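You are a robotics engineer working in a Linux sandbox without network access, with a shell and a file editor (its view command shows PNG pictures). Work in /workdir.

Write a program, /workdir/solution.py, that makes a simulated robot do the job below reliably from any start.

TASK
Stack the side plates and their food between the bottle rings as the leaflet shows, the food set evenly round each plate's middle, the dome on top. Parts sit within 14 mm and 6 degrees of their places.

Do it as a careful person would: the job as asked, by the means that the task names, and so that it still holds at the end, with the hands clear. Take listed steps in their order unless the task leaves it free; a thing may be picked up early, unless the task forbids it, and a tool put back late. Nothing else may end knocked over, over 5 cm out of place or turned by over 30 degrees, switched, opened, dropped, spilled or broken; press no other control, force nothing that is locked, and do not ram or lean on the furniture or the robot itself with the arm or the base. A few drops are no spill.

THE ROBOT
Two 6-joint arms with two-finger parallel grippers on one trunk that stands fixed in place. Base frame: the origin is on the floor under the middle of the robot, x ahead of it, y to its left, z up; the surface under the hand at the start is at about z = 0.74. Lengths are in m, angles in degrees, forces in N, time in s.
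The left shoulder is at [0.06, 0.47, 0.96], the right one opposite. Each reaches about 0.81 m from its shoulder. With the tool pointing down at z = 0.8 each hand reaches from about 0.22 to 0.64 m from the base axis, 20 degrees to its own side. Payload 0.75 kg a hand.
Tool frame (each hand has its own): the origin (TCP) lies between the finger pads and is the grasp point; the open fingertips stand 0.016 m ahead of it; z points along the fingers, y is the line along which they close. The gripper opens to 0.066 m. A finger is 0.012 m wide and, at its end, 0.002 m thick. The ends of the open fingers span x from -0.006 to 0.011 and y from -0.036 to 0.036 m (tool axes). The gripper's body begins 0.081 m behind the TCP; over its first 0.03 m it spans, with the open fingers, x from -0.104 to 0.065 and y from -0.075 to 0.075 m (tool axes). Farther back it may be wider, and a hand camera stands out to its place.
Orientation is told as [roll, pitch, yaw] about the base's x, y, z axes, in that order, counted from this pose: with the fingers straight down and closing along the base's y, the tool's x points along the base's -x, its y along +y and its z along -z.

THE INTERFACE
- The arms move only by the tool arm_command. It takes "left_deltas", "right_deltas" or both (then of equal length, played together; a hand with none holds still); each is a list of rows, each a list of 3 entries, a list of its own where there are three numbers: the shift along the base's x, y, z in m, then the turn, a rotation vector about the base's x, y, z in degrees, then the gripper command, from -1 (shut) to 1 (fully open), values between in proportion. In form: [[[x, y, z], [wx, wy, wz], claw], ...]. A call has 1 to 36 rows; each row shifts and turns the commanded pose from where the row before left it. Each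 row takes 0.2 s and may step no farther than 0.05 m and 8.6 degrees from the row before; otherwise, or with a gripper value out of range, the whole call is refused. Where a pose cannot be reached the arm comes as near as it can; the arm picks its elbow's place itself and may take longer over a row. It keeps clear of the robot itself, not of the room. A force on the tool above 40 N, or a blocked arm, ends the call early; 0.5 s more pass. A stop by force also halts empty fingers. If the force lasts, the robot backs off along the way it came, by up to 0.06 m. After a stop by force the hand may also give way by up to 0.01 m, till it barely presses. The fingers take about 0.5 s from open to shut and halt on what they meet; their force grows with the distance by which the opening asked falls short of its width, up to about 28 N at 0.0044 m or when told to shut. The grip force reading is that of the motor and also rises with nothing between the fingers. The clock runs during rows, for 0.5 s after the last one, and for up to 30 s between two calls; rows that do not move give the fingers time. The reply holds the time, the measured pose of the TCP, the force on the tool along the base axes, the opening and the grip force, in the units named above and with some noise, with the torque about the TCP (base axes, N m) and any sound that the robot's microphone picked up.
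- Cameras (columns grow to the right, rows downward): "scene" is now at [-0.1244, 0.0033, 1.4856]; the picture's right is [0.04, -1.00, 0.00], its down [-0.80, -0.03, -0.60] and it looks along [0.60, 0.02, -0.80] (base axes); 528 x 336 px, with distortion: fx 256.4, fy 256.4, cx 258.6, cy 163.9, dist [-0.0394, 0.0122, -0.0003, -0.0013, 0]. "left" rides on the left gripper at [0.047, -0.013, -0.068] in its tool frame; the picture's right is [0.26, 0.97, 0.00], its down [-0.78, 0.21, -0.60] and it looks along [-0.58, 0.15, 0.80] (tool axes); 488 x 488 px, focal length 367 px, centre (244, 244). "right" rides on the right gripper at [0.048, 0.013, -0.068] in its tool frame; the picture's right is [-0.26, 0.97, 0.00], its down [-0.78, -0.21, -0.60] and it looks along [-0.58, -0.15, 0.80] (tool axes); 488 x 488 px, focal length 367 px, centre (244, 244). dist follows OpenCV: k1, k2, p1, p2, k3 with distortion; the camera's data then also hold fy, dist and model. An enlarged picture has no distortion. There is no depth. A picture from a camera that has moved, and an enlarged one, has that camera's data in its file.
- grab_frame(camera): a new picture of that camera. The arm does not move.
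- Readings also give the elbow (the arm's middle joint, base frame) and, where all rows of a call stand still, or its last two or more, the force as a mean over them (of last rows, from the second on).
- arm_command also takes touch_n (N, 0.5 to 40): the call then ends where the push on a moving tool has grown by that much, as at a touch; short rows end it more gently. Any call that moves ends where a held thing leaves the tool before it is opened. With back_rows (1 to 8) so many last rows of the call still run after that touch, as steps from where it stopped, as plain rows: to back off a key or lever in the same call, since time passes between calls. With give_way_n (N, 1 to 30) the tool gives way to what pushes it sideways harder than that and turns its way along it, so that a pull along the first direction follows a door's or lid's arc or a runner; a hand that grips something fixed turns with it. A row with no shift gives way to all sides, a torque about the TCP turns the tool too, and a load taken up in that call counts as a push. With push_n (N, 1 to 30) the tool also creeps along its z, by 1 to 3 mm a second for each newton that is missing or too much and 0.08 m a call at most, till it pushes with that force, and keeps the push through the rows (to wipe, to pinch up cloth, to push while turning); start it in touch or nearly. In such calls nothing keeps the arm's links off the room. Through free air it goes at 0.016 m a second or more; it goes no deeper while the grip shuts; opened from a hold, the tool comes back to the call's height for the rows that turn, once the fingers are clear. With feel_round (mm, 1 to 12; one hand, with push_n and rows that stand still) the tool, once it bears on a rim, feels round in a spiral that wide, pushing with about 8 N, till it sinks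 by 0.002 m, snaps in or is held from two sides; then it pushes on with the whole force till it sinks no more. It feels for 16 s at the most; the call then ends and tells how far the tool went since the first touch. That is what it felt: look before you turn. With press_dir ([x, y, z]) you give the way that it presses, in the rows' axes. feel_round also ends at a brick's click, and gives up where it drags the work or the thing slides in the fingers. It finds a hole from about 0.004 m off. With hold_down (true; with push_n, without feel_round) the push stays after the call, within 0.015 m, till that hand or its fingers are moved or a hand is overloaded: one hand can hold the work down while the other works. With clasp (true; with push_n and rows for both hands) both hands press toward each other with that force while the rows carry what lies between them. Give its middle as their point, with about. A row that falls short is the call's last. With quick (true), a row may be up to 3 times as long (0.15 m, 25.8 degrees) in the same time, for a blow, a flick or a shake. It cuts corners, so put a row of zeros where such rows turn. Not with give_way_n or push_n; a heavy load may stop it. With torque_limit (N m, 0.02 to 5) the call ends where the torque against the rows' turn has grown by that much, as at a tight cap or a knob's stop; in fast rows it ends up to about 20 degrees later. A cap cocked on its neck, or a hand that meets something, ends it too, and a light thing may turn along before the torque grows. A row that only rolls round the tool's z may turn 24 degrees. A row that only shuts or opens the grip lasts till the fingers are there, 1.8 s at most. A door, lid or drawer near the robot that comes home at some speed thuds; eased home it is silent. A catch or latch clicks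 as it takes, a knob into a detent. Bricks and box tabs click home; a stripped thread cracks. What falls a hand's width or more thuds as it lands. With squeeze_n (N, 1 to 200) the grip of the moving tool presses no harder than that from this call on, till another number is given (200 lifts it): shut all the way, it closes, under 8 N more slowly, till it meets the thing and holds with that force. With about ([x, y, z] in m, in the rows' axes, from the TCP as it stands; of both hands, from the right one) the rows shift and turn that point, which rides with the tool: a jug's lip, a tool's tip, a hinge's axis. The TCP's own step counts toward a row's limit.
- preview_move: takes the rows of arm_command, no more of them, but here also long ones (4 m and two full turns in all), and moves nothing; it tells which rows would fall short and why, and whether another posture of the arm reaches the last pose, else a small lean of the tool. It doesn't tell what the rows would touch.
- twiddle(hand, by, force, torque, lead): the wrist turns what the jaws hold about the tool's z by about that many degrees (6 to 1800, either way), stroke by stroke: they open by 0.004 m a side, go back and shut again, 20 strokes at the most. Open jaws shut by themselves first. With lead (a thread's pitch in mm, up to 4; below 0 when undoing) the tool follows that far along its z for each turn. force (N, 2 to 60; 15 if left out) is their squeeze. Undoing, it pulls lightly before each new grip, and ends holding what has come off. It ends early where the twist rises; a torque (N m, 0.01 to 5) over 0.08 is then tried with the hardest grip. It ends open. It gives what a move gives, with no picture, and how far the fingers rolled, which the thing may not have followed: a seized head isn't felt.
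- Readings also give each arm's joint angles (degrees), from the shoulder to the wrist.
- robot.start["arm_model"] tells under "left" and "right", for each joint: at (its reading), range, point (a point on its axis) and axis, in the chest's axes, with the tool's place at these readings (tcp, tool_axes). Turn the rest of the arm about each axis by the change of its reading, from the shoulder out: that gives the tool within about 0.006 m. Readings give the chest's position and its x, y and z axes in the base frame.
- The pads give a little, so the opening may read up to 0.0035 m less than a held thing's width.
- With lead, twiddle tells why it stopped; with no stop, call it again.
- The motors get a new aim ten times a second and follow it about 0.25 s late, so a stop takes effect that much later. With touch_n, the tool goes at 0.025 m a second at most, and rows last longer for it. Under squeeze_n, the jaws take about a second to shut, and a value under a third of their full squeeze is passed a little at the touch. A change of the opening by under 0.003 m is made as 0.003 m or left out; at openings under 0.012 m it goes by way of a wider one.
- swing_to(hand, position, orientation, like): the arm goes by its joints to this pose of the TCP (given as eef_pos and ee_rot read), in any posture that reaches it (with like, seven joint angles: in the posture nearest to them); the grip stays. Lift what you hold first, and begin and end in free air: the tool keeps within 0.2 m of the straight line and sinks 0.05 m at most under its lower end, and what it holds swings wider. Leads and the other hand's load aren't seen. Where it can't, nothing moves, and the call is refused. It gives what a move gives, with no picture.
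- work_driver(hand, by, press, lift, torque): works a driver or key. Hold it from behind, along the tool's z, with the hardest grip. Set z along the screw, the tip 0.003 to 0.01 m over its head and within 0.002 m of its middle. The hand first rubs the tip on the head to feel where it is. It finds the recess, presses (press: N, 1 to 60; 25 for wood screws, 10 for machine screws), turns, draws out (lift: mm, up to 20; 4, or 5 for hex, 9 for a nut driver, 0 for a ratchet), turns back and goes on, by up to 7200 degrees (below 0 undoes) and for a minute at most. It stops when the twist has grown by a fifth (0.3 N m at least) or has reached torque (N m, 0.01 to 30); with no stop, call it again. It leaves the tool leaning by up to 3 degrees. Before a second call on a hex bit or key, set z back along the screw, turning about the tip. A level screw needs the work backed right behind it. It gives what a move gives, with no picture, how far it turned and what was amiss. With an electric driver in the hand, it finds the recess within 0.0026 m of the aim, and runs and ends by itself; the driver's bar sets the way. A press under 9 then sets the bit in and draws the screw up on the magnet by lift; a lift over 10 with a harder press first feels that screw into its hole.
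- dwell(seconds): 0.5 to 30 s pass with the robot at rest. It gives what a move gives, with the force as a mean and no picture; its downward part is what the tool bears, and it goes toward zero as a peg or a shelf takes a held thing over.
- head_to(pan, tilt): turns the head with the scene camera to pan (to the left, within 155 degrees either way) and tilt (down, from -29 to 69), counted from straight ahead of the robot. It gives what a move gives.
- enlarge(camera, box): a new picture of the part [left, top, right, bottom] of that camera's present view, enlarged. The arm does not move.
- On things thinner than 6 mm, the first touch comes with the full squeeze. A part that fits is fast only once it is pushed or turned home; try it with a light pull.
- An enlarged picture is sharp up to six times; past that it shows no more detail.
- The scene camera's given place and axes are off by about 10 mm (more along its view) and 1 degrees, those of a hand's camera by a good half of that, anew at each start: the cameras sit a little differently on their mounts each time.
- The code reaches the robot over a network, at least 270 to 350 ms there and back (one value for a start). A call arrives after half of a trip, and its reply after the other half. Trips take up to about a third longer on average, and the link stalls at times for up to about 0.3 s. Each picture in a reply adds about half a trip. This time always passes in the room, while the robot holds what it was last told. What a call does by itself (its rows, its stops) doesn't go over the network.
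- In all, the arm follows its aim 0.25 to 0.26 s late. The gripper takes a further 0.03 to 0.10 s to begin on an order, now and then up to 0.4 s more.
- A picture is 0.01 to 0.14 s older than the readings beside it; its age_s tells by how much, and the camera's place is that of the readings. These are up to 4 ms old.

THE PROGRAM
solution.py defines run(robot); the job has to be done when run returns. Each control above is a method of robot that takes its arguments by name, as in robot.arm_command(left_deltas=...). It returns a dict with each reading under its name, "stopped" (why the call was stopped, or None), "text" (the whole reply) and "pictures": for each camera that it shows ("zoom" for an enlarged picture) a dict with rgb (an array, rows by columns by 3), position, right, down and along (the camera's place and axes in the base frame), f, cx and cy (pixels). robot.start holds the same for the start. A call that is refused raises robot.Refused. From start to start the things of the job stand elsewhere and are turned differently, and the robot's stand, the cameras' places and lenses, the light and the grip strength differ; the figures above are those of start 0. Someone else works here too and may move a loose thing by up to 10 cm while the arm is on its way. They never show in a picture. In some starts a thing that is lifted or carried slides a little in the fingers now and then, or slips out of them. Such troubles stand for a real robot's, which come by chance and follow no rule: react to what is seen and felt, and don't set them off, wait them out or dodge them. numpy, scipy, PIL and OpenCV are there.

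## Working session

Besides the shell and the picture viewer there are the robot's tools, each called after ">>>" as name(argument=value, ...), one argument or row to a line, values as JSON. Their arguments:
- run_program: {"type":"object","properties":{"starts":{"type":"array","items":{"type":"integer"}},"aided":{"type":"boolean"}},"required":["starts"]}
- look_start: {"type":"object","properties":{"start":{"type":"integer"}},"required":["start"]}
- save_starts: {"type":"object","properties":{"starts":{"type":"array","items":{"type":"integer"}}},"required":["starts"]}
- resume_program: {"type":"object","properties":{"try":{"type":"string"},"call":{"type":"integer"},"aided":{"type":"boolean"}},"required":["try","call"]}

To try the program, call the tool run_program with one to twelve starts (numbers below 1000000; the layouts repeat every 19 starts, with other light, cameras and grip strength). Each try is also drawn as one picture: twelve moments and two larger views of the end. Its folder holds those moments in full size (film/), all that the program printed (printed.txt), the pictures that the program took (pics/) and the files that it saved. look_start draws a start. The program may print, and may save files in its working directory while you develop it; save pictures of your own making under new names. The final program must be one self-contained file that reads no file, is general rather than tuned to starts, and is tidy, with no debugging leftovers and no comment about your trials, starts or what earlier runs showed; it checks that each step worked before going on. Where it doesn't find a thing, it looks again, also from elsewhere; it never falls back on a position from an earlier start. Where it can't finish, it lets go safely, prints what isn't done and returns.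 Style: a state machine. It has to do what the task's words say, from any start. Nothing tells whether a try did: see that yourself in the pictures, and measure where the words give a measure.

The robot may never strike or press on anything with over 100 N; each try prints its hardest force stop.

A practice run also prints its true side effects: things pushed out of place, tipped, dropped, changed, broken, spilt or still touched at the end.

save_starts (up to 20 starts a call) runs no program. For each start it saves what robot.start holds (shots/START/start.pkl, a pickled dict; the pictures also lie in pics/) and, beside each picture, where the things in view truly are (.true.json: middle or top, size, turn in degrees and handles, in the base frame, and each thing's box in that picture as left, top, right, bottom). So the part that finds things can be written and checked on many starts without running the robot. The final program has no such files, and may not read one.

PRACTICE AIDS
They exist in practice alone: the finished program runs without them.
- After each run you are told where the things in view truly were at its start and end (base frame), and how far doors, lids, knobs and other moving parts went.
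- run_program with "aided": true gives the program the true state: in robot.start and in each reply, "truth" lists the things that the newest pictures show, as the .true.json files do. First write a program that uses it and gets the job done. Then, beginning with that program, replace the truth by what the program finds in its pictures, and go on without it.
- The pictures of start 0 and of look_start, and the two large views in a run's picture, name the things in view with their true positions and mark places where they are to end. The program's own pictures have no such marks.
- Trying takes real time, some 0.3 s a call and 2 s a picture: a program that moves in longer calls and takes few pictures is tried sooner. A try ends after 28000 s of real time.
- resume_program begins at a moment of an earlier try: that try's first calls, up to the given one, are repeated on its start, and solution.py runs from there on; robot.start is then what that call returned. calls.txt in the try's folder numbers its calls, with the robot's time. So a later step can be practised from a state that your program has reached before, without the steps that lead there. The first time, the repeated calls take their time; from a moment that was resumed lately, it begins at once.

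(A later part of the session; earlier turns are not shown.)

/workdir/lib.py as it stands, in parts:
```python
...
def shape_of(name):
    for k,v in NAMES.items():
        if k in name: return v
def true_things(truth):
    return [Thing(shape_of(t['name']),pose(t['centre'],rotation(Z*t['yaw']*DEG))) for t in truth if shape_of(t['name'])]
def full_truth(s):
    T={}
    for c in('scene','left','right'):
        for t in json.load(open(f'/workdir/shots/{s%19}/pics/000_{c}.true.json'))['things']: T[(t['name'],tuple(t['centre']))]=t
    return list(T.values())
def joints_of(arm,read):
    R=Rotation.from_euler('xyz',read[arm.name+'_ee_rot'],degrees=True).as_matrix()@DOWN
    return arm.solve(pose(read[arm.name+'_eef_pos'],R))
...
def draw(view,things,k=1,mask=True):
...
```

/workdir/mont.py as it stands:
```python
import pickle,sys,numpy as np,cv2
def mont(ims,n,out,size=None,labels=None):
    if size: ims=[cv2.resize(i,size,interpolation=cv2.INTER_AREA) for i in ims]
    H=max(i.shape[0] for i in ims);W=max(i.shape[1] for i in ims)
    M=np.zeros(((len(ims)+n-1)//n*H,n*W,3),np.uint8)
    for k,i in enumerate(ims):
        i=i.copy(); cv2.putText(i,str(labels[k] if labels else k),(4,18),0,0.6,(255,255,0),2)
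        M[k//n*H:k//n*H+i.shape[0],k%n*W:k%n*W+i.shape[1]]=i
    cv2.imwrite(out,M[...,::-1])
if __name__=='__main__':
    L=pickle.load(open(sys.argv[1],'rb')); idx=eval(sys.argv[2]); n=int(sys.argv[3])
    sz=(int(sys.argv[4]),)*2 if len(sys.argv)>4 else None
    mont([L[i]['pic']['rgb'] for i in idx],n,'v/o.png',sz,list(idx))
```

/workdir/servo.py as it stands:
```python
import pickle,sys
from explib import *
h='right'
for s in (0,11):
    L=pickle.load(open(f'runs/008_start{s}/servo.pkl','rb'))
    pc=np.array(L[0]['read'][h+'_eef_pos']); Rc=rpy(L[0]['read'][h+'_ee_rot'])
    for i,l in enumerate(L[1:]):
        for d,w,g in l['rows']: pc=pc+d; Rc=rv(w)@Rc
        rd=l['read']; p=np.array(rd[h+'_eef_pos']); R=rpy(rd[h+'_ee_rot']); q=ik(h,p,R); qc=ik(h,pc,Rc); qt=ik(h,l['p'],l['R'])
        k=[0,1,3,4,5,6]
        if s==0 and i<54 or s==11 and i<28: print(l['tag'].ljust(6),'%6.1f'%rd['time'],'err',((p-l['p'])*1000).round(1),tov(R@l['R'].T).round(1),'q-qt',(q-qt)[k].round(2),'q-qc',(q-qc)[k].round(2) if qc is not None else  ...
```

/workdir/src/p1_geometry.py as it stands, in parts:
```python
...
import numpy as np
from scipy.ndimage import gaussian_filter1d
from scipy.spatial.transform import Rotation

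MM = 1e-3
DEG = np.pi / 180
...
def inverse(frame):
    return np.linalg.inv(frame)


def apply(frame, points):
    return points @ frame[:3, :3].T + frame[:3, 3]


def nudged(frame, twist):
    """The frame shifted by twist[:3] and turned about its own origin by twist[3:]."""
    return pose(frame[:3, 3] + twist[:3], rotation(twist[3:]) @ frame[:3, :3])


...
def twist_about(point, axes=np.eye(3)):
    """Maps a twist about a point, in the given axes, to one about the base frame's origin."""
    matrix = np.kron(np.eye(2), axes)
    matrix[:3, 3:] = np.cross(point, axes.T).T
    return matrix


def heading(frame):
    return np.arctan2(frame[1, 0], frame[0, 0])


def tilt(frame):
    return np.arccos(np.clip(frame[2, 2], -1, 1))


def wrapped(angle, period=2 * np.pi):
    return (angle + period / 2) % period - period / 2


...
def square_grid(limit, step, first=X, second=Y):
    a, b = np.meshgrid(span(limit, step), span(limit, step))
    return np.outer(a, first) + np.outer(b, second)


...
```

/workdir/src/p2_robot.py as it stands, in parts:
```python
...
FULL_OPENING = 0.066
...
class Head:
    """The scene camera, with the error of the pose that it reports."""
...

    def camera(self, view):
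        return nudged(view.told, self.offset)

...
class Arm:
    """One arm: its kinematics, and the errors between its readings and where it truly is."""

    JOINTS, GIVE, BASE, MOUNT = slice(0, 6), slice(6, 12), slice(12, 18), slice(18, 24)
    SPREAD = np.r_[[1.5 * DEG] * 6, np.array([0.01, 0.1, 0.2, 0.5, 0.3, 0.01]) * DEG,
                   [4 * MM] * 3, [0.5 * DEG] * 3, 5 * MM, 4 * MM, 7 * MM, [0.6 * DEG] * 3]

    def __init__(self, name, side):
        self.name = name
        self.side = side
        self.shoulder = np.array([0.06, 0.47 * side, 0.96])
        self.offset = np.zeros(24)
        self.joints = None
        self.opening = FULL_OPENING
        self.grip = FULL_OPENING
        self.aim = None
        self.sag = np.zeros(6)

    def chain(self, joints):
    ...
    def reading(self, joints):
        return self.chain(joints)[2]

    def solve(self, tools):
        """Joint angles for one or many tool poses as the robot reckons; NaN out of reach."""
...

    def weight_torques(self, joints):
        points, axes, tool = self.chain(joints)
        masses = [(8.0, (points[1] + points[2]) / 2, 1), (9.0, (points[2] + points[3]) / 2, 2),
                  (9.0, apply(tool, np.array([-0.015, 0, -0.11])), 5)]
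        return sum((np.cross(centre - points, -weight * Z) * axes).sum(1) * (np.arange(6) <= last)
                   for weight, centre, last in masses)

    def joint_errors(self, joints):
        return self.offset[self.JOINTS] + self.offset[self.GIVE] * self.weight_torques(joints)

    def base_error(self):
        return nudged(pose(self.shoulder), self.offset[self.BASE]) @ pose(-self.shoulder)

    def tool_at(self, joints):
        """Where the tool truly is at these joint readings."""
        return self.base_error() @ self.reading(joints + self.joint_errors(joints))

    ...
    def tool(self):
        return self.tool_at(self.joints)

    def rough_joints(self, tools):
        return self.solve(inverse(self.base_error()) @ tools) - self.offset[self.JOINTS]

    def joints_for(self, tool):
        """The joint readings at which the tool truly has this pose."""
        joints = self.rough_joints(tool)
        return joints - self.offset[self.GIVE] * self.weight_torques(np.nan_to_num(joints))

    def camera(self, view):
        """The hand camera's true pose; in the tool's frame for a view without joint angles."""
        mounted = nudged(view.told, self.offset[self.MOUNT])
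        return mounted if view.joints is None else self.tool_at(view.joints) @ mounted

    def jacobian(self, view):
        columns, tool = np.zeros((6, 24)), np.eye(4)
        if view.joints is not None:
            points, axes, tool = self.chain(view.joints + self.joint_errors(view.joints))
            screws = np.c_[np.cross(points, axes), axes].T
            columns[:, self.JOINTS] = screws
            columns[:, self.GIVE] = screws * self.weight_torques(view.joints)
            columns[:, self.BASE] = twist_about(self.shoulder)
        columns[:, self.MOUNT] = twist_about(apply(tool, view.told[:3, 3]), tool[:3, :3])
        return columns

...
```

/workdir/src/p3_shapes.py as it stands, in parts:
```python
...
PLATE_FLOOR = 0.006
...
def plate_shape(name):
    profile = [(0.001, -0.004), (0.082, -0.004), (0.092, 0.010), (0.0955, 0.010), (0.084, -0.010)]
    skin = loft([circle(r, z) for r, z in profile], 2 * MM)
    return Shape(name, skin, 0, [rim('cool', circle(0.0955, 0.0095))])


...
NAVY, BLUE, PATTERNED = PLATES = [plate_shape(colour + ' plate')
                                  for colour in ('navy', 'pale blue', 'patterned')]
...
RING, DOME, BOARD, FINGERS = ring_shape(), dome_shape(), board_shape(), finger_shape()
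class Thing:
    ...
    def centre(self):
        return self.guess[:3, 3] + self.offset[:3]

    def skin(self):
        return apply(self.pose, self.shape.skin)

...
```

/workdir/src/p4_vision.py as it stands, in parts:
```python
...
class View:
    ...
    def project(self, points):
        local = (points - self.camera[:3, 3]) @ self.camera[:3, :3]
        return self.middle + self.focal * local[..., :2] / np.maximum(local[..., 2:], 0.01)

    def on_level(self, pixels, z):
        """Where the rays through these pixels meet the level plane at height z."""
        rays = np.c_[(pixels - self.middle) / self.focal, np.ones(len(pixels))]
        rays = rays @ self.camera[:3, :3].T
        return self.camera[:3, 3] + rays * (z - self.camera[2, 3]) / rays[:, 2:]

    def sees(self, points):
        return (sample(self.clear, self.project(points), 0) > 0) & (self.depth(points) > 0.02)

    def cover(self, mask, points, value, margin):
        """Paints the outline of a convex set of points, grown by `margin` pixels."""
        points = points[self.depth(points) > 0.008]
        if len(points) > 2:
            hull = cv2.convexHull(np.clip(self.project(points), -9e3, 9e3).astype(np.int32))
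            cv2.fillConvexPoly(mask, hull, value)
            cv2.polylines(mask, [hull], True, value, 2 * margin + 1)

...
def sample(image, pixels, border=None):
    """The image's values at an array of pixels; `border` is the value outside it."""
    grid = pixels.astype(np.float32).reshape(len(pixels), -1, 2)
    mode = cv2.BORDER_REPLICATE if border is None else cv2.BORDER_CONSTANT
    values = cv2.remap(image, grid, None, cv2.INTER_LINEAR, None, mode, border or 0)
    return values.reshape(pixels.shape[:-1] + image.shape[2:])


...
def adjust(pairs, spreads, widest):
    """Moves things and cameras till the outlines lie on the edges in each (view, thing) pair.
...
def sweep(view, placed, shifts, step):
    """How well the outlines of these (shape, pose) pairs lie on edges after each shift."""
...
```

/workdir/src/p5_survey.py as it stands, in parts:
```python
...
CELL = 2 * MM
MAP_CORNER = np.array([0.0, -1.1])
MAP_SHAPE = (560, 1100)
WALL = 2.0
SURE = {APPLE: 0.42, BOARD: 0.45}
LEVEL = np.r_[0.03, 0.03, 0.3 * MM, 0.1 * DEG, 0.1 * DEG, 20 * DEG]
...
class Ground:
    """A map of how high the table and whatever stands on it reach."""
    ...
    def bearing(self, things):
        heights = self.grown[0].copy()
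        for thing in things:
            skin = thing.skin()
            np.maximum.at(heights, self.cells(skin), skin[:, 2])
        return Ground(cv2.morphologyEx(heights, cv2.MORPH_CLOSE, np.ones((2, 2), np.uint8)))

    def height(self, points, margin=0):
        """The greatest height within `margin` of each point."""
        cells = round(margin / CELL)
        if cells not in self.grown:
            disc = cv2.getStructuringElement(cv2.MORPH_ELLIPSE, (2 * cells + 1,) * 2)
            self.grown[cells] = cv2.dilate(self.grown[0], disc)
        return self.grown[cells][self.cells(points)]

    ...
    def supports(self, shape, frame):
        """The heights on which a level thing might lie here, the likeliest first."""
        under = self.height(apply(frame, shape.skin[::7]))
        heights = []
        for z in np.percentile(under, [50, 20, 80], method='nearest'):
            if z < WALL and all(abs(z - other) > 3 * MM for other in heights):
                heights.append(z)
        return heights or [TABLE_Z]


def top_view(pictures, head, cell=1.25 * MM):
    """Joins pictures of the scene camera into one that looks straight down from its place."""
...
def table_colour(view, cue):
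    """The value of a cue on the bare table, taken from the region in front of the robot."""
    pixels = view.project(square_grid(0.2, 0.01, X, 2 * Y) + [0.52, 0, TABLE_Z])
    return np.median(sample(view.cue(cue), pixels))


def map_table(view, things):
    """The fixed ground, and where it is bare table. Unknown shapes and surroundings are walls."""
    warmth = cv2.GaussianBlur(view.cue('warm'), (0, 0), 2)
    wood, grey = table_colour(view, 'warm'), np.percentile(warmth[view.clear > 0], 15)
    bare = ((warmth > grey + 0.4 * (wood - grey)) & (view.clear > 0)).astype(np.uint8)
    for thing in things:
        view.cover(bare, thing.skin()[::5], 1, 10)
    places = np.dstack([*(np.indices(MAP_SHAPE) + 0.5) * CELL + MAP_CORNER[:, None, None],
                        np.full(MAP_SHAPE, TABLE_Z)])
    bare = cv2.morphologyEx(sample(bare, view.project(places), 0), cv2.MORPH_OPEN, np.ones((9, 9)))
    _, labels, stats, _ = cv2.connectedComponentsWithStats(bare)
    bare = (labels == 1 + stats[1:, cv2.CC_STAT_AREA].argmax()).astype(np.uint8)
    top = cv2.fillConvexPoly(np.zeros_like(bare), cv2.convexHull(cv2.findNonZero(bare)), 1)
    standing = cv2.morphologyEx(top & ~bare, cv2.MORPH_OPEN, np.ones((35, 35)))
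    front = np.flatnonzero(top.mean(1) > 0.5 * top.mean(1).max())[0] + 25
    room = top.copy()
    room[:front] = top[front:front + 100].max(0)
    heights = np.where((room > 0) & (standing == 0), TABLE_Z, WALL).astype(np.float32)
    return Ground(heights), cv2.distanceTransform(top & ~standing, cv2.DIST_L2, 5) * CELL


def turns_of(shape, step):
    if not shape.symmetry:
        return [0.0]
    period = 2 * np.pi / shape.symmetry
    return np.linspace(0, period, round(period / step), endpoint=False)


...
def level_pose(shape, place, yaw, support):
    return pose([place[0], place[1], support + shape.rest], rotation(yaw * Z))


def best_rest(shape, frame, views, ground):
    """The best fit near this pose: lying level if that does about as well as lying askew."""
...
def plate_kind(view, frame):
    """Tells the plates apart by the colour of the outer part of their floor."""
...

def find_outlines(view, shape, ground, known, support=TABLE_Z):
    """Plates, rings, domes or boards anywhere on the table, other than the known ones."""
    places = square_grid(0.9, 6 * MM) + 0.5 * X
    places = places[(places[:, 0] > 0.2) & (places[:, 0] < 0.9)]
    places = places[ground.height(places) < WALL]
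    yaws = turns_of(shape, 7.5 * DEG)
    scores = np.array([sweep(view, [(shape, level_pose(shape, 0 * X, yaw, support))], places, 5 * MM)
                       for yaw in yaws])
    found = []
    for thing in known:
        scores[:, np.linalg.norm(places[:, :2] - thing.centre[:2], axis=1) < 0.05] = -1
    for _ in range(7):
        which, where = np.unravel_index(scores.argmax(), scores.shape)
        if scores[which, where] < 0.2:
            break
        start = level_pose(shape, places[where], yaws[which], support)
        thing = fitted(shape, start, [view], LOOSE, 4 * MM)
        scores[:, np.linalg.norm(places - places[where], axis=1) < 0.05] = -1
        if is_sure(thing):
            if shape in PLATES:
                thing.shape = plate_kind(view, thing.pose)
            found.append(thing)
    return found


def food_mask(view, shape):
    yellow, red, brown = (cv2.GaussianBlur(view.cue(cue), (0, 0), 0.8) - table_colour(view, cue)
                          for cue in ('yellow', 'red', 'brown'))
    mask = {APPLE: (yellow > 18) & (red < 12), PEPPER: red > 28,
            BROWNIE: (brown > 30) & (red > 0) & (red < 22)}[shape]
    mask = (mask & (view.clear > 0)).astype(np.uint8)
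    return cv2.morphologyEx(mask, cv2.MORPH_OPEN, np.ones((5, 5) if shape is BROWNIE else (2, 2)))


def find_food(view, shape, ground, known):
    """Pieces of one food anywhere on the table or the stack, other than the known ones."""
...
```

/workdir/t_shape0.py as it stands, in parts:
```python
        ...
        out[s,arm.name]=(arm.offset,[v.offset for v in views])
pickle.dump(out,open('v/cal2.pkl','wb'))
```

```bash
cd /workdir; cat > t_sv.py <<'E'
from lib import *
arm=Arm('right',-1)
for s in (0,11):
    L=pickle.load(open(f'runs/008_start{s}/servo.pkl','rb'))
    qp=joints_of(arm,L[0]['read']); aim=arm.reading(qp); D=[]
    for l in L[1:]:
        for d,w,g in l['rows']: aim=nudged(aim,np.r_[d,np.array(w)*DEG])
        q=joints_of(arm,l['read']); qc=arm.solve(aim)
        D.append((q-qp,q-qc,arm.weight_torques(q),q)); qp=q
    dq,lag,tau,Q=map(np.array,zip(*D)); dq/=DEG; lag/=DEG
    for j in range(6):
        for lo,hi in((.15,.6),(.6,3),(3,999)):
            m=(np.abs(dq[:,j])>lo)&(np.abs(dq[:,j])<hi)&np.isfinite(lag[:,j])
            if m.sum()<5: continue
            A=np.c_[np.ones(m.sum()),-np.sign(dq[m,j]),tau[m,j]*(j in(1,2,4))]; x=np.linalg.lstsq(A,lag[m,j],rcond=None)[0]
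            print(s,j,lo,m.sum(),x.round(2),'rms',(lag[m,j]-A@x).std().round(2),'tau',tau[m,j].mean().round(1),'mean',(x[0]+x[2]*tau[m,j].mean()).round(2))
E
python3 t_sv.py; python3 servo.py | head -32 | cut -c1-190
```

```text
0 0 0.15 17 [0.01 0.3  0.  ] rms 0.34 tau 0.0 mean 0.01
0 0 0.6 7 [-0.22  0.21  0.  ] rms 0.44 tau 0.0 mean -0.22
0 0 3 6 [-0.27  0.26  0.  ] rms 0.3 tau 0.0 mean -0.27
0 1 0.15 21 [-1.9   0.73  0.27] rms 0.47 tau 8.8 mean 0.43
0 1 0.6 27 [-1.47  0.81  0.23] rms 0.3 tau 8.2 mean 0.43
0 1 3 12 [-1.9   0.71  0.3 ] rms 0.34 tau 8.1 mean 0.48
0 2 0.15 31 [ 4.26  0.22 -0.98] rms 0.51 tau 4.1 mean 0.31
0 2 0.6 19 [-5.23  0.7   1.41] rms 0.52 tau 4.1 mean 0.53
0 2 3 29 [ 1.75  0.25 -0.4 ] rms 0.55 tau 4.1 mean 0.14
0 3 0.15 34 [0.04 0.07 0.  ] rms 0.82 tau 0.1 mean 0.04
0 3 0.6 12 [-0.04  0.18  0.  ] rms 0.68 tau 0.1 mean -0.04
0 3 3 7 [0.64 0.07 0.  ] rms 0.81 tau 0.0 mean 0.64
0 4 0.15 44 [ 0.14  0.05 -0.24] rms 0.51 tau 0.1 mean 0.12
0 4 0.6 12 [-0.18  0.02  1.85] rms 0.44 tau 0.1 mean 0.03
0 4 3 29 [ 0.4  -0.02 -0.85] rms 0.54 tau 0.1 mean 0.32
0 5 0.15 22 [-0.19  0.25  0.  ] rms 0.42 tau -0.0 mean -0.19
0 5 0.6 19 [-0.01  0.38  0.  ] rms 0.41 tau -0.0 mean -0.01
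0 5 3 9 [-0.04  0.3   0.  ] rms 0.31 tau 0.0 mean -0.04
11 0 0.15 14 [0.04 0.27 0.  ] rms 0.25 tau 0.0 mean 0.04
11 0 0.6 6 [-0.19  0.34  0.  ] rms 0.52 tau 0.0 mean -0.19
11 0 3 7 [-0.04  0.14  0.  ] rms 0.29 tau 0.0 mean -0.04
11 1 0.15 25 [ 0.48  0.78 -0.02] rms 0.36 tau 8.6 mean 0.3
11 1 0.6 28 [-0.64  0.82  0.12] rms 0.29 tau 8.2 mean 0.36
11 1 3 11 [-0.96  0.71  0.15] rms 0.34 tau 8.1 mean 0.28
11 2 0.15 29 [-7.14  0.32  1.88] rms 0.58 tau 4.1 mean 0.54
11 2 0.6 18 [-6.68  0.52  1.77] rms 0.68 tau 4.1 mean 0.51
11 2 3 29 [-8.43  0.5   2.21] rms 0.5 tau 4.1 mean 0.55
11 3 0.15 36 [0.03 0.08 0.  ] rms 0.78 tau 0.1 mean 0.03
11 3 0.6 9 [-0.09  0.33  0.  ] rms 0.72 tau 0.1 mean -0.09
11 3 3 7 [0.51 0.08 0.  ] rms 0.73 tau 0.0 mean 0.51
11 4 0.15 48 [ 0.16  0.07 -2.13] rms 0.4 tau 0.1 mean -0.02
11 4 0.6 15 [-0.09 -0.06 -1.21] rms 0.26 tau 0.2 mean -0.28
11 4 3 30 [ 0.22  0.2  -2.41] rms 0.38 tau 0.1 mean 0.03
11 5 0.15 30 [-0.01  0.25  0.  ] rms 0.49 tau -0.0 mean -0.01
11 5 0.6 21 [0.04 0.38 0.  ] rms 0.39 tau -0.0 mean 0.04
11 5 3 9 [-0.09  0.37  0.  ] rms 0.39 tau -0.0 mean -0.09
go0       1.9 err [-0.1 -4.6 -1.5] [-0.9 -0.5 -0. ] q-qt [ 0.01 -0.54  1.12 -0.95 -0.33  0.04] q-qc [ 0.01 -0.54  1.12 -0.95 -0.33  0.04] [ -9. -11.  -2.]
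go1       3.1 err [-0.4 -0.1 -0.3] [-0.  -0.1 -0.1] q-qt [ 0.05 -0.12  0.25 -0.04 -0.19  0.13] q-qc [ 0.05 -0.68  1.39 -1.   -0.52  0.15] [-10. -11.  -3.]
go2       4.4 err [ 0.7  1.  -0.3] [ 0.1 -0.2 -0.1] q-qt [ 0.03  0.09 -0.11  0.   -0.23  0.14] q-qc [ 0.08 -0.59  1.29 -0.99 -0.75  0.28] [-10. -10.  -3.]
go3       5.6 err [-0.1  1.1  0.7] [ 0.1  0.1 -0.1] q-qt [ 0.05  0.15 -0.38  0.15  0.21  0.18] q-qc [ 0.13 -0.44  0.91 -0.84 -0.54  0.45] [-10. -11.  -4.]
dwell     7.4 err [-0.   1.3  0.8] [ 0.1  0.1 -0.1] q-qt [ 0.06  0.2  -0.48  0.15  0.26  0.2 ] q-qc [ 0.14 -0.39  0.81 -0.84 -0.49  0.47] [ -8. -10.  -2.]
dwell    11.2 err [0.1 1.7 0.8] [ 0.2  0.  -0. ] q-qt [ 0.08  0.22 -0.51  0.17  0.2   0.12] q-qc [ 0.16 -0.38  0.78 -0.83 -0.56  0.4 ] [-8. -8. -2.]
down0    13.5 err [-0.6  1.   4.6] [ 0.4 -0.2  0.1] q-qt [ 0.09 -0.45 -0.13  0.12  0.21 -0.03] q-qc [ 0.25 -0.76  0.54 -0.69 -0.34  0.52] [1. 2. 4.]
down1    14.7 err [-0.2  0.1  0.2] [ 0.  -0.2  0.1] q-qt [ 0.09 -0.13  0.16 -0.13 -0.19  0.01] q-qc [ 0.34 -0.89  0.71 -0.82 -0.53  0.53] [1. 1. 4.]
down2    15.9 err [-1.2 -0.3 -2.3] [-0.3  0.2  0.1] q-qt [ 0.1   0.18  0.17 -0.05  0.02  0.05] q-qc [ 0.44 -0.72  0.88 -0.88 -0.51  0.57] [-5. -4.  1.]
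down3    17.2 err [-2.  -1.5 -2.6] [-0.6  0.7  0.2] q-qt [ 0.04  0.3   0.07 -0.01  0.54 -0.04] q-qc [ 0.48 -0.41  0.95 -0.88  0.03  0.53] [-10.  -9.  -2.]
side0    18.4 err [ 0.1  2.4 -3. ] [ 0.1 -0.  -0.2] q-qt [ 0.16  0.42 -0.13  0.11 -0.44  0.29] q-qc [ 0.63 -0.01  0.82 -0.78 -0.41  0.82] [-4. -2. -1.]
side1    19.6 err [-0.7 -0.2 -2.5] [-0.3  0.5 -0.2] q-qt [-0.02  0.35 -0.06  0.13  0.2   0.2 ] q-qc [ 0.62  0.34  0.77 -0.65 -0.22  1.02] [-4. -3. -3.]
side2    20.9 err [-0.  -1.  -2.1] [-0.4  0.1  0.3] q-qt [-0.01  0.25 -0.   -0.2   0.14 -0.21] q-qc [ 0.61  0.57  0.78 -0.85 -0.08  0.81] [ 2.  3. -2.]
up       22.6 err [ 1.5  0.3 -4.8] [-0.4  0.3  0.3] q-qt [-0.04  0.81 -0.42 -0.13  0.13 -0.31] q-qc [ 0.56  1.06  0.88 -0.98 -0.12  0.31] [-1.  0. -5.]
go0      24.8 err [2.5 1.9 5.1] [ 1.  -0.6 -0.3] q-qt [-0.2  -0.28 -0.51  0.68 -0.23  0.  ] q-qc [ 0.33  0.72  0.51 -0.46 -0.5   0.6 ] [13.  6.  2.]
go1      26.1 err [ 1.8 -2.3  2.9] [-0.1 -0.6 -0.1] q-qt [-0.21 -0.34 -0.06 -0.34 -0.12 -0.02] q-qc [ 0.13  0.41  0.43 -0.8  -0.61  0.59] [11.  4.  1.]
go2      27.3 err [-0.5 -0.1  3. ] [ 0.2 -0.1 -0. ] q-qt [-0.06 -0.3  -0.1   0.16  0.27 -0.03] q-qc [ 0.07  0.11  0.31 -0.63 -0.34  0.56] [4. 2. 0.]
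go3      28.5 err [-1.5  0.1  2.7] [-0.1 -0.1  0.2] q-qt [ 0.17 -0.38  0.06 -0.19  0.28  0.03] q-qc [ 0.24 -0.26  0.37 -0.82 -0.06  0.59] [-3. -3. -1.]
down0    30.8 err [0.7 0.7 4.2] [-0.  -0.5  0.1] q-qt [ 0.15 -0.41 -0.19 -0.26  0.1   0.19] q-qc [ 0.38 -0.66  0.16 -1.11  0.02  0.93] [1. 0. 4.]
down1    32.0 err [-0.5  1.4  0.1] [ 0.1 -0.1 -0. ] q-qt [ 0.17 -0.04  0.04  0.05 -0.1   0.16] q-qc [ 0.55 -0.7   0.22 -1.05 -0.09  1.09] [1. 1. 4.]
down2    33.3 err [-0.6  1.2 -0.2] [0.  0.  0.1] q-qt [ 0.16  0.02  0.01  0.01 -0.02  0.06] q-qc [ 0.71 -0.69  0.23 -1.04 -0.11  1.15] [-0.  2.  4.]
down3    34.6 err [-0.9  0.5 -0.8] [0.  0.  0.1] q-qt [ 0.1  -0.05  0.24  0.02 -0.17 -0.02] q-qc [ 0.81 -0.74  0.47 -1.02 -0.28  1.13] [2. 2. 3.]
side0    35.8 err [ 0.9 -0.4 -3.5] [-0.2  0.4  0.1] q-qt [-0.08  0.64 -0.33 -0.03  0.14 -0.19] q-qc [ 0.74 -0.1   0.14 -1.06 -0.13  0.95] [5. 2. 3.]
side1    37.1 err [ 0.1 -1.  -4.4] [ 0.1  0.7 -0.2] q-qt [-0.27  0.59 -0.03  0.37  0.03 -0.23] q-qc [ 0.47  0.49  0.1  -0.69 -0.1   0.72] [9. 4. 1.]
side2    38.4 err [ 0.  -2.3 -3.8] [-0.2  0.5 -0.1] q-qt [-0.27  0.43  0.08  0.04  0.07 -0.23] q-qc [ 0.2   0.92  0.18 -0.66 -0.03  0.5 ] [ 9.  5. -2.]
up       40.0 err [-0.4 -1.8 -3.8] [-0.3  0.6 -0. ] q-qt [-0.18  0.36  0.18  0.01  0.12 -0.13] q-qc [ 0.02  1.04  0.73 -0.62 -0.02  0.24] [-1. -1. -5.]
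go0      41.7 err [3.6 1.6 5. ] [ 1.1 -0.7 -0.2] q-qt [-0.32 -0.15 -0.84  0.69 -0.15 -0.19] q-qc [-0.14  0.78  0.25 -0.27 -0.55  0.58] [14.  6.  1.]
go1      42.9 err [-0.1  0.7  2.4] [ 0.  -0.2  0.3] q-qt [ 0.14 -0.19 -0.18 -0.1   0.16 -0.18] q-qc [-0.01  0.61  0.05 -0.38 -0.39  0.41] [10.  5.  2.]
go2      44.2 err [-1.1  0.3  2. ] [-0.1  0.1  0.3] q-qt [ 0.12 -0.2  -0.08 -0.04  0.34 -0.22] q-qc [ 0.11  0.42 -0.04 -0.41 -0.05  0.19] [ 1.  1. -1.]
go3      45.4 err [-0.8  0.5  1.9] [-0.  -0.1  0.4] q-qt [ 0.14 -0.23 -0.02 -0.08  0.16 -0.28] q-qc [ 0.25  0.2  -0.06 -0.49  0.12 -0.09] [2. 0. 2.]
down0    47.6 err [-0.9  1.1  5.1] [ 0.4 -0.6  0.3] q-qt [ 0.13 -0.91  0.37  0.11 -0.25 -0.23] q-qc [ 0.38 -0.68  0.26 -0.39 -0.09 -0.24] [1. 2. 3.]
down1    48.9 err [-1.6  0.7 -2.2] [ 0.   0.2 -0.1] q-qt [ 0.14  0.04  0.39  0.08 -0.27  0.22] q-qc [ 0.52 -0.65  0.67 -0.31 -0.37 -0.02] [-4. -2.  1.]
```

```bash
cd /workdir; cat > t_sv.py <<'E'
from lib import *
from scipy.optimize import least_squares
arm=Arm('right',-1)
for s in (0,11):
    L=pickle.load(open(f'runs/008_start{s}/servo.pkl','rb'))
    Q=np.array([joints_of(arm,l['read']) for l in L]); T=np.array([arm.weight_torques(q) for q in Q[1:]]); dq=np.diff(Q,axis=0)/DEG; print(L[0]['read']['right_eef_pos'],L[0]['read']['right_ee_rot'])
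    def lags(x):
        aim=nudged(arm.reading(Q[0]),x[:6]*np.r_[[MM]*3,[DEG]*3]); A=[]
        for l in L[1:]:
            for d,w,g in l['rows']: aim=nudged(aim,np.r_[d,np.array(w)*DEG])
            A.append(aim)
        return (Q[1:]-arm.solve(np.array(A)))/DEG
    m=np.abs(dq)>.2
    def res(x):
        return np.nan_to_num((lags(x)-(x[6:12]*T-x[12:18]*np.sign(dq)+x[18:24]))*m)
    sol=least_squares(lambda x:np.r_[res(x).ravel(),x[6:12]*.1,x[18:]*2],np.zeros(24)); x=sol.x
    print(x.reshape(4,6).round(2),'\nrms',np.sqrt((res(x)**2).sum(0)/m.sum(0)).round(2))
    if s==0:
        G=lags(x)
        for i in range(28): print(L[i+1]['tag'].ljust(6),dq[i].round(2),(G[i]-x[6:12]*T[i]).round(2))
E
python3 t_sv.py
```

```text
[0.3599, -0.2125, 1.0593] [-0.8, 0.8, 0.2]
[[-0.06  0.53  7.12  0.81 -0.85 -0.02]
 [ 0.    0.14  0.09 -0.15  0.84  0.69]
 [ 0.24  0.74  0.39  0.06  0.02  0.29]
 [-0.03 -0.    0.01 -0.09  0.02  0.  ]] 
rms [0.19 0.27 0.35 0.17 0.26 0.18]
go0    [  2.98  22.84 -16.49   8.5   -0.26  35.42] [-0.29 -0.91  0.82 -0.35 -0.14 -0.38]
go1    [ 0.04  0.42 -0.87  0.9   0.15  0.09] [-0.24 -1.05  1.09 -0.4  -0.32 -0.28]
go2    [-0.02  0.21 -0.36  0.05 -0.04  0.01] [-0.2  -0.97  0.99 -0.4  -0.56 -0.14]
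go3    [ 0.02  0.06 -0.27  0.15  0.44  0.04] [-0.16 -0.82  0.62 -0.25 -0.34  0.03]
dwell  [ 0.01  0.05 -0.1   0.    0.05  0.02] [-0.15 -0.77  0.51 -0.25 -0.29  0.05]
dwell  [ 0.02  0.02 -0.03  0.01 -0.07 -0.07] [-0.13 -0.75  0.48 -0.24 -0.36 -0.03]
down0  [ 0.01  1.45  8.36  0.01 -9.96 -1.8 ] [-0.04 -0.93 -0.11 -0.11  0.01  0.02]
down1  [-0.    0.32  0.3  -0.25 -0.39  0.04] [ 0.05 -1.06  0.04 -0.24 -0.17  0.03]
down2  [0.01 0.31 0.   0.08 0.21 0.04] [ 0.15 -0.88  0.21 -0.3  -0.14  0.08]
down3  [-0.06  0.12 -0.1   0.05  0.52 -0.09] [ 0.19 -0.58  0.29 -0.3   0.41  0.03]
side0  [-0.2   0.07 -0.13  0.08 -0.96  0.02] [ 0.34 -0.19  0.17 -0.2  -0.04  0.32]
side1  [-0.17 -0.06  0.07  0.02  0.64 -0.09] [ 0.33  0.15  0.14 -0.07  0.15  0.52]
side2  [ 0.01 -0.11  0.06 -0.33 -0.06 -0.41] [ 0.33  0.38  0.16 -0.28  0.28  0.32]
up     [-0.04 -1.57 -8.39  0.02  9.96  1.54] [ 0.28  0.66  0.61 -0.39  0.09 -0.11]
go0    [-18.65  -9.92  13.74  -2.4  -11.27  -4.53] [ 0.03  0.5   0.16  0.1  -0.35  0.09]
go1    [-0.   -0.06  0.45 -1.02  0.12 -0.02] [-0.17  0.2   0.06 -0.24 -0.46  0.1 ]
go2    [ 0.15  0.04 -0.05  0.51  0.39 -0.01] [-0.23 -0.08 -0.06 -0.08 -0.18  0.06]
go3    [ 0.22 -0.08  0.16 -0.35  0.01  0.06] [-0.06 -0.45 -0.03 -0.26  0.1   0.1 ]
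down0  [ -0.02   2.87   6.92   0.18 -10.19  -0.96] [ 0.09 -0.68 -0.52 -0.54  0.31  0.35]
down1  [ 0.02  0.38  0.23  0.31 -0.2  -0.03] [ 0.25 -0.71 -0.48 -0.49  0.21  0.5 ]
down2  [-0.    0.05 -0.03 -0.04  0.08 -0.09] [ 0.42 -0.69 -0.47 -0.48  0.2   0.57]
down3  [-0.06 -0.07  0.23  0.   -0.16 -0.08] [ 0.52 -0.74 -0.23 -0.46  0.02  0.55]
side0  [-0.1   0.14  0.32 -0.03 -0.04 -0.13] [ 0.44 -0.1  -0.55 -0.49  0.17  0.36]
side1  [-0.19 -0.05  0.3   0.41 -0.12 -0.04] [ 0.17  0.48 -0.57 -0.12  0.19  0.13]
side2  [-0.   -0.16  0.11 -0.34  0.04  0.  ] [-0.1   0.89 -0.46 -0.08  0.25 -0.09]
up     [ 0.09 -3.03 -7.02 -0.29 10.07  1.22] [-0.29  0.83  0.38 -0.05  0.14 -0.27]
go0    [  0.15  -1.44   0.54 -11.09   2.98 -10.79] [-0.34  0.64 -0.19  0.06 -0.33  0.42]
go1    [ 0.45 -0.04  0.66 -0.79  0.31  0.  ] [-0.21  0.5  -0.4  -0.05 -0.16  0.26]
[0.3648, -0.3113, 1.0517] [-0.5, 1.1, 0.2]
[[-0.33  0.13  5.79  0.55 -1.11  0.09]
 [ 0.    0.14  0.01  0.84  0.57  1.18]
 [ 0.18  0.72  0.44  0.06  0.05  0.31]
 [-0.01  0.07  0.01 -0.01  0.32 -0.  ]] 
rms [0.22 0.24 0.41 0.12 0.28 0.23]
```

```bash
cd /workdir; time python3 t_shape0.py > v/a.txt & cd /workdir; sed -e 's/^out={}/out={}; Arm.SPREAD[6:12]=1e-6/' -e 's/cal2.pkl/cal3.pkl/' t_shape0.py > t_x.py; python3 t_x.py > v/b.txt; wait; cat v/a.txt v/b.txt | tr -s ' '
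```

```text
0 left [-0.3 -0.7 0.3 1.1 0.5 -1.6 0. 0. -0.1 0.1 -0.1 0. 0.9 -0.7 -2.3 0.2 0.3 -0. 8.3 4.5 -0.1 -0. 0.1 -0.4] [0.45 0.38 0.47 0.04 0.04 0.05]
0 right [ -0.9 0.6 -0.6 3.1 1.8 -2.2 0. 0. -0. 0.1 0.1 -0. 2.3 -2.1 -2.1 0.2 -0.7 -0.1 0.7 1.8 -11.3 -0.1 -0.2 -0.4] [0.28 0.35 0.28 0.04 0.04 0.06]
4 left [-0.7 -0.2 0.3 2.6 -0.4 1.7 0. 0. -0.1 0.1 0. 0. -2.1 -2. -1.1 0.2 0.1 -0.1 -7.3 -1.8 8. -0.2 -0.1 0.3] [0.5 0.33 0.54 0.03 0.04 0.06]
4 right [-0.3 0.8 -0.2 0.3 -0.4 0.8 0. -0. -0. -0.3 -0.1 -0. -3.4 -0.4 0.3 -0.1 -0.3 -0. -2.9 -0.8 -1.9 0.1 0.4 0.1] [0.32 0.44 0.43 0.04 0.03 0.05]
11 left [-0. 1.2 -0.2 -0.1 1.2 -1.1 0. -0. 0. 0.3 0.1 0. 3.8 2.1 3.8 -0.1 -0.5 -0. -3.3 4.2 8.5 -0.1 -0.4 -0.2] [0.35 0.39 0.51 0.05 0.04 0.05]
11 right [ 0.2 0.2 0.8 -0.7 -1.2 -2.7 0. 0. -0. 0.2 0.1 0. -1.5 0.8 2.6 -0.1 -0.5 0. -4.9 -1.4 -3.1 -0.1 -0.2 -0.4] [0.4 0.32 0.45 0.03 0.05 0.05]
0 left [-0.3 -0.6 -0.1 1.1 0.5 -1.6 0. 0. -0. 0. -0. 0. 0.5 -0.4 -1.3 0.2 0.4 -0. 8.3 4.5 0.6 -0. 0.1 -0.4] [0.43 0.37 0.49 0.05 0.04 0.04]
0 right [ -0.9 0.8 -0.7 3.1 1.8 -2.2 0. 0. -0. 0. 0. -0. 2.1 -2.1 -2.3 0.2 -0.7 -0.1 0.8 1.8 -11.7 -0.1 -0.2 -0.4] [0.28 0.35 0.28 0.04 0.04 0.06]
4 left [-0.7 -0.1 -0.1 2.5 -0.5 1.7 0. 0. -0. 0. -0. 0. -2.5 -1.9 -0.5 0.2 0.1 -0.1 -7.4 -1.7 8.3 -0.2 -0.1 0.3] [0.5 0.31 0.53 0.03 0.04 0.06]
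4 right [-0.2 0.2 0.1 0.2 -0.4 0.9 0. -0. -0. -0. -0. -0. -2.1 0. 0.4 -0. -0.2 -0. -2.9 -0.5 -1.3 0.2 0.4 0.1] [0.28 0.44 0.46 0.04 0.04 0.06]
11 left [ 0. 0.7 -0. -0.1 1.3 -1.1 0. -0. -0. 0. 0. 0. 4.6 1.2 2.7 -0.1 -0.5 0. -3.1 4.1 8.1 -0.1 -0.4 -0.2] [0.4 0.35 0.54 0.05 0.05 0.05]
11 right [ 0.2 0.2 0.6 -0.7 -1.2 -2.8 0. 0. -0. 0. -0. 0. -1.5 0.8 2.4 -0.1 -0.5 0. -4.9 -1.4 -3.4 -0.1 -0.2 -0.4] [0.4 0.31 0.47 0.03 0.05 0.05]
real	1m26.980s
user	1m25.483s
sys	0m0.903s
```

```bash
cd /workdir; df -h . | tail -1; du -sh runs/006_start0/* runs/008_start0; ls runs/007_start21/pics | head -8; cat runs/007_start21/pics/$(ls runs/007_start21/pics | grep json | tail -1) | head -c 600; cat runs/007_start21/calls.txt | cut -c1-150| head -8; python3 - <<'E'
import pickle,cv2,glob,numpy as np
L=pickle.load(open('runs/007_start21/log.pkl','rb'))
f=sorted(glob.glob('runs/007_start21/pics/*.png')+glob.glob('runs/007_start21/pics/*.jpg'))[-1]; print(f, np.abs(cv2.imread(f)[...,::-1].astype(int)-L[-1]['pic']['rgb']).max())
E
```

```text
/dev/vda        252G  2.0G   80G   3% /
4.0K	runs/006_start0/calls.txt
2.5M	runs/006_start0/film
1.3M	runs/006_start0/film.png
47M	runs/006_start0/log.pkl
25M	runs/006_start0/pics
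0	runs/006_start0/printed.txt
8.0K	runs/006_start0/solution.py
4.9M	runs/008_start0
000_left.json
000_left.png
000_right.json
000_right.png
000_scene.json
000_scene.png
004_scene.json
004_scene.png
{"position": [-0.1182, -0.0, 1.4935], "right": [0.0002, -1.0, 0.0], "down": [-0.7441, -0.0001, -0.6681], "along": [0.6681, 0.0001, -0.7441], "f": 1131.5, "cx": 129.3, "cy": 3.7, "age_s": 0.051}1 3.9 s arm_command
2 5.3 s head_to
3 5.6 s grab_frame
4 6.1 s enlarge
5 6.6 s enlarge
6 7.0 s enlarge
7 7.5 s enlarge
8 8.0 s enlarge
runs/007_start21/pics/014_zoom.png 0
```

```bash
cd /workdir; python3 - <<'E'
s=open('src/p2_robot.py').read()
a=s.index('    def weight_torques'); b=s.index('    def base_error')
s=s[:a]+s[b:]
s=s.replace('''    JOINTS, GIVE, BASE, MOUNT = slice(0, 6), slice(6, 12), slice(12, 18), slice(18, 24)
    SPREAD = np.r_[[1.5 * DEG] * 6, np.array([0.01, 0.1, 0.2, 0.5, 0.3, 0.01]) * DEG,
                   [4 * MM] * 3, [0.5 * DEG] * 3, 5 * MM, 4 * MM, 7 * MM, [0.6 * DEG] * 3]
''','''    JOINTS, BASE, MOUNT = slice(0, 6), slice(6, 12), slice(12, 18)
    SPREAD = np.r_[[1.5 * DEG] * 6, [4 * MM] * 3, [0.5 * DEG] * 3,
                   5 * MM, 4 * MM, 7 * MM, [0.6 * DEG] * 3]
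''')
s=s.replace('''        self.offset = np.zeros(24)
        self.joints = None
        self.opening = FULL_OPENING
        self.grip = FULL_OPENING
        self.aim = None
        self.sag = np.zeros(6)
''','''        self.offset = np.zeros(18)
        self.joints = None
        self.opening = FULL_OPENING
        self.mount = None
        self.claw = 1.0
        self.aim = None
        self.sag = np.zeros(6)
        self.play = np.zeros(6)
''')
s=s.replace("joints + self.joint_errors(joints)","joints + self.offset[self.JOINTS]").replace("view.joints + self.joint_errors(view.joints)","view.joints + self.offset[self.JOINTS]")
a=s.index('    def rough_joints'); b=s.index('    def camera(self, view):\n        """The hand')
s=s[:a]+'''    def joints_for(self, tools):
        """The joint readings at which the tool truly has these poses."""
        return self.solve(inverse(self.base_error()) @ tools) - self.offset[self.JOINTS]

'''+s[b:]
s=s.replace("np.zeros((6, 24))","np.zeros((6, 18))")
s=s.replace('''            screws = np.c_[np.cross(points, axes), axes].T
            columns[:, self.JOINTS] = screws
            columns[:, self.GIVE] = screws * self.weight_torques(view.joints)
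''','''            columns[:, self.JOINTS] = np.c_[np.cross(points, axes), axes].T
''')
open('src/p2_robot.py','w').write(s)

s=open('src/p1_geometry.py').read()
s=s.replace('from scipy.ndimage import gaussian_filter1d\n','')
s=s.replace('''def apply(frame, points):
    return points @ frame[:3, :3].T + frame[:3, 3]
''','''def apply(frame, points):
    """The points as placed by one frame, or by each of an array of frames."""
    return points @ np.swapaxes(frame[..., :3, :3], -1, -2) + frame[..., None, :3, 3]
''')
open('src/p1_geometry.py','w').write(s)
E
grep -n "apply(" src/*.py | grep -v "^src/p1" | cut -c1-150
```

```text
src/p2_robot.py:125:        columns[:, self.MOUNT] = twist_about(apply(tool, view.told[:3, 3]), tool[:3, :3])
src/p2_robot.py:137:        return [apply(tool, part) for part in parts] + links
src/p3_shapes.py:129:        return apply(self.pose, self.shape.skin)
src/p4_vision.py:114:        points, tangents = apply(frame, curve.points), curve.tangents @ frame[:3, :3].T
src/p4_vision.py:121:        corners = apply(frame, shape.body)
src/p4_vision.py:251:            for point, way in zip(apply(inverse(view.camera), points).astype(np.float32), ways):
src/p5_survey.py:45:        under = self.height(apply(frame, shape.skin[::7]))
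src/p5_survey.py:132:        sunk = ground.gap(apply(start, shape.skin[::3]), 0) if lean.any() else 0
src/p5_survey.py:159:    floor = apply(frame, floor)
```

```bash
cd /workdir; python3 - <<'E'
s=open('src/p2_robot.py').read()
s=s.replace("twist_about(apply(tool, view.told[:3, 3]), tool[:3, :3])","twist_about((tool @ view.told)[:3, 3], tool[:3, :3])")
open('src/p2_robot.py','w').write(s)
s=open('src/p3_shapes.py').read()
s=s.replace('''    profile = [(0.001, -0.004), (0.082, -0.004), (0.092, 0.010), (0.0955, 0.010), (0.084, -0.010)]
''','''    floor = PLATE_FLOOR - 0.010
    profile = [(0.001, floor), (0.082, floor), (0.092, 0.010), (0.0955, 0.010), (0.084, -0.010),
               (0.05, -0.010)]
''')
open('src/p3_shapes.py','w').write(s)
s=open('src/p5_survey.py').read()
a=s.index('def find_outlines'); b=s.index('def food_mask')
s=s[:a]+'''def find_outlines(view, shape, ground, known, count):
    """Up to `count` plates, rings, domes or boards on the table, other than the known ones."""
    places = square_grid(0.9, 6 * MM) + 0.5 * X
    places = places[(ground.height(places, 0.04) < WALL) & view.sees(places + TABLE_Z * Z)]
    for thing in known:
        places = places[np.linalg.norm(places[:, :2] - thing.centre[:2], axis=1) > 0.05]
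    if not len(places):
        return []
    yaws = turns_of(shape, 0.6 * DEG / shape.radius)
    scores = np.array([sweep(view, [(shape, level_pose(shape, 0 * X, yaw, TABLE_Z))], places, 7 * MM)
                       for yaw in yaws])
    found = []
    for _ in range(count + 3):
        which, where = np.unravel_index(scores.argmax(), scores.shape)
        start = level_pose(shape, places[where], yaws[which], TABLE_Z)
        found.append(best_rest(shape, start, [view], ground))
        scores[:, np.linalg.norm(places - places[where], axis=1) < 0.06] = -1
    found = sorted(filter(is_sure, found), key=lambda thing: -thing.score)[:count]
    for thing in found:
        if shape in PLATES:
            thing.shape = plate_kind(view, thing.pose)
    return found


'''+s[b:]
a=s.index('def map_table'); b=s.index('def turns_of')
s=s[:a]+'''def map_table(view, things=None):
    """The fixed ground: the table's top, with whatever lies round it counted as a wall.

    Given the things that are known, any other large one on the table is a wall too.
    """
    warmth = cv2.GaussianBlur(view.cue('warm'), (0, 0), 2)
    wood, grey = table_colour(view, 'warm'), np.percentile(warmth[view.clear > 0], 15)
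    bare = ((warmth > grey + 0.4 * (wood - grey)) & (view.clear > 0)).astype(np.uint8)
    for thing in things or []:
        view.cover(bare, thing.skin()[::5], 1, 10)
    places = np.dstack([*(np.indices(MAP_SHAPE) + 0.5) * CELL + MAP_CORNER[:, None, None],
                        np.full(MAP_SHAPE, TABLE_Z)])
    bare = cv2.morphologyEx(sample(bare, view.project(places), 0), cv2.MORPH_OPEN, np.ones((9, 9)))
    _, labels, stats, _ = cv2.connectedComponentsWithStats(bare)
    bare = (labels == 1 + stats[1:, cv2.CC_STAT_AREA].argmax()).astype(np.uint8)
    top = cv2.fillConvexPoly(np.zeros_like(bare), cv2.convexHull(cv2.findNonZero(bare)), 1)
    front = np.flatnonzero(top.mean(1) > 0.5 * top.mean(1).max())[0] + 25
    heights = np.where(top, TABLE_Z, WALL).astype(np.float32)
    heights[:front][(top[:front] == 0) & (top[front:front + 100].max(0) > 0)] = FLOOR
    if things:
        heights[cv2.morphologyEx(top & ~bare, cv2.MORPH_OPEN, np.ones((35, 35))) > 0] = WALL
    return Ground(heights)


'''+s[b:]
s=s.replace("WALL = 2.0\n","FLOOR, WALL = 0.0, 2.0\n")
s=s.replace("            if z < WALL and all(","            if FLOOR < z < WALL and all(")
s=s.replace("places = places[(ground.height(places, 0.04) < WALL) & view.sees(places + TABLE_Z * Z)]","under = ground.height(places)\n    places = places[(FLOOR < under) & (under < WALL) & view.sees(places + TABLE_Z * Z)]")
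open('src/p5_survey.py','w').write(s)
E
cat > t_surv.py <<'E'
from lib import *
SS=[0,4,11,20,21,22,24,25,26,27,28,29]
def err(t,T):
    c=[u for u in T if u.shape is t.shape]
    u=min(c,key=lambda u:np.linalg.norm(u.centre-t.centre)); return (t.centre-u.centre)*1000,(wrapped(heading(t.pose)-heading(u.pose),2*np.pi/t.shape.symmetry)/DEG if t.shape.symmetry else 0),u
def survey(s):
    L=pickle.load(open(f'runs/007_start{s}/log.pkl','rb')); head=Head(); t0=time.time()
    v=top_view([L[i]['pic'] for i in(0,1,3,2)],head); tr=full_truth(s); T=true_things(tr)
    for t,r in zip(T,[r for r in tr if shape_of(r['name'])]): t.tilt=r['tilt']
    table=map_table(v); things=[]
    for sh,n in((NAVY,3),(RING,2),(DOME,1),(BOARD,1)): things+=find_outlines(v,sh,table,[],n)
    print(s,'%.1fs'%(time.time()-t0),' '.join('%s %.2f'%(t.shape.name[:5],t.score) for t in things))
    big=[err(t,T)[2] for t in things if t.shape is not BOARD]; adjust([(v,t) for t in big],{head:head.SPREAD},.02)
    things=[best_rest(t.shape,err(t,T)[2].pose,[v],table) if np.linalg.norm(err(t,T)[0])<40 else t for t in things]
    for sh in FOOD:
        f=find_food(v,sh,table.bearing([t for t in things if t.shape not in FOOD]),[]); things+=f
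        print('  ',sh.name[:5],' | '.join('%.2f %s %.0f t%.0f/%d'%(t.score,err(t,T)[0].round(0),err(t,T)[1],tilt(t.pose)/DEG,err(t,T)[2].tilt) for t in f))
    table=map_table(v,things); print('   %.1fs'%(time.time()-t0))
    return v,things,table
if __name__=='__main__':
  ims=[]
  for s in SS[int(sys.argv[1])::2]:
    v,things,table=survey(s); im=draw(v,things)
    h=table.height(v.on_level(np.indices(v.clear.shape)[::-1].reshape(2,-1).T,TABLE_Z)).reshape(v.clear.shape)
    im[h>1,0]=255; im[h<.5,2]=255
    ims.append(im[150:720,100:-100])
  mont(ims,2,f'v/o{sys.argv[1]}.png',(900,347))
E
python3 t_surv.py 0 > v/a.txt & python3 t_surv.py 1 > v/b.txt; wait; cat v/a.txt v/b.txt | tr -s ' '
```

```text
Traceback (most recent call last):
  File "/workdir/t_surv.py", line 23, in <module>
    v,things,table=survey(s); im=draw(v,things)
                   ~~~~~~^^^
  File "/workdir/t_surv.py", line 11, in survey
    for sh,n in((NAVY,3),(RING,2),(DOME,1),(BOARD,1)): things+=find_outlines(v,sh,table,[],n)
                                                               ~~~~~~~~~~~~~^^^^^^^^^^^^^^^^^
  File "/workdir/src/p5_survey.py", line 174, in find_outlines
    places = places[(FLOOR < under) & (under < WALL) & view.sees(places + TABLE_Z * Z)]
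                                                       ~~~~~~~~~^^^^^^^^^^^^^^^^^^^^^^
  File "/workdir/src/p4_vision.py", line 59, in sees
    return (sample(self.clear, self.project(points), 0) > 0) & (self.depth(points) > 0.02)
            ~~~~~~^^^^^^^^^^^^^^^^^^^^^^^^^^^^^^^^^^^^^
  File "/workdir/src/p4_vision.py", line 106, in sample
    values = cv2.remap(image, grid, None, cv2.INTER_LINEAR, None, mode, border or 0)
cv2.error: OpenCV(4.12.0) /io/opencv/modules/imgproc/src/imgwarp.cpp:1713: error: (-215:Assertion failed) dst.cols < SHRT_MAX && dst.rows < SHRT_MAX && src.cols < SHRT_MAX && src.rows < SHRT_MAX in function 'remap'

Traceback (most recent call last):
  File "/workdir/t_surv.py", line 23, in <module>
    v,things,table=survey(s); im=draw(v,things)
                   ~~~~~~^^^
  File "/workdir/t_surv.py", line 11, in survey
    for sh,n in((NAVY,3),(RING,2),(DOME,1),(BOARD,1)): things+=find_outlines(v,sh,table,[],n)
                                                               ~~~~~~~~~~~~~^^^^^^^^^^^^^^^^^
  File "/workdir/src/p5_survey.py", line 174, in find_outlines
    places = places[(FLOOR < under) & (under < WALL) & view.sees(places + TABLE_Z * Z)]
                                                       ~~~~~~~~~^^^^^^^^^^^^^^^^^^^^^^
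  File "/workdir/src/p4_vision.py", line 59, in sees
    return (sample(self.clear, self.project(points), 0) > 0) & (self.depth(points) > 0.02)
            ~~~~~~^^^^^^^^^^^^^^^^^^^^^^^^^^^^^^^^^^^^^
  File "/workdir/src/p4_vision.py", line 106, in sample
    values = cv2.remap(image, grid, None, cv2.INTER_LINEAR, None, mode, border or 0)
cv2.error: OpenCV(4.12.0) /io/opencv/modules/imgproc/src/imgwarp.cpp:1713: error: (-215:Assertion failed) dst.cols < SHRT_MAX && dst.rows < SHRT_MAX && src.cols < SHRT_MAX && src.rows < SHRT_MAX in function 'remap'
```

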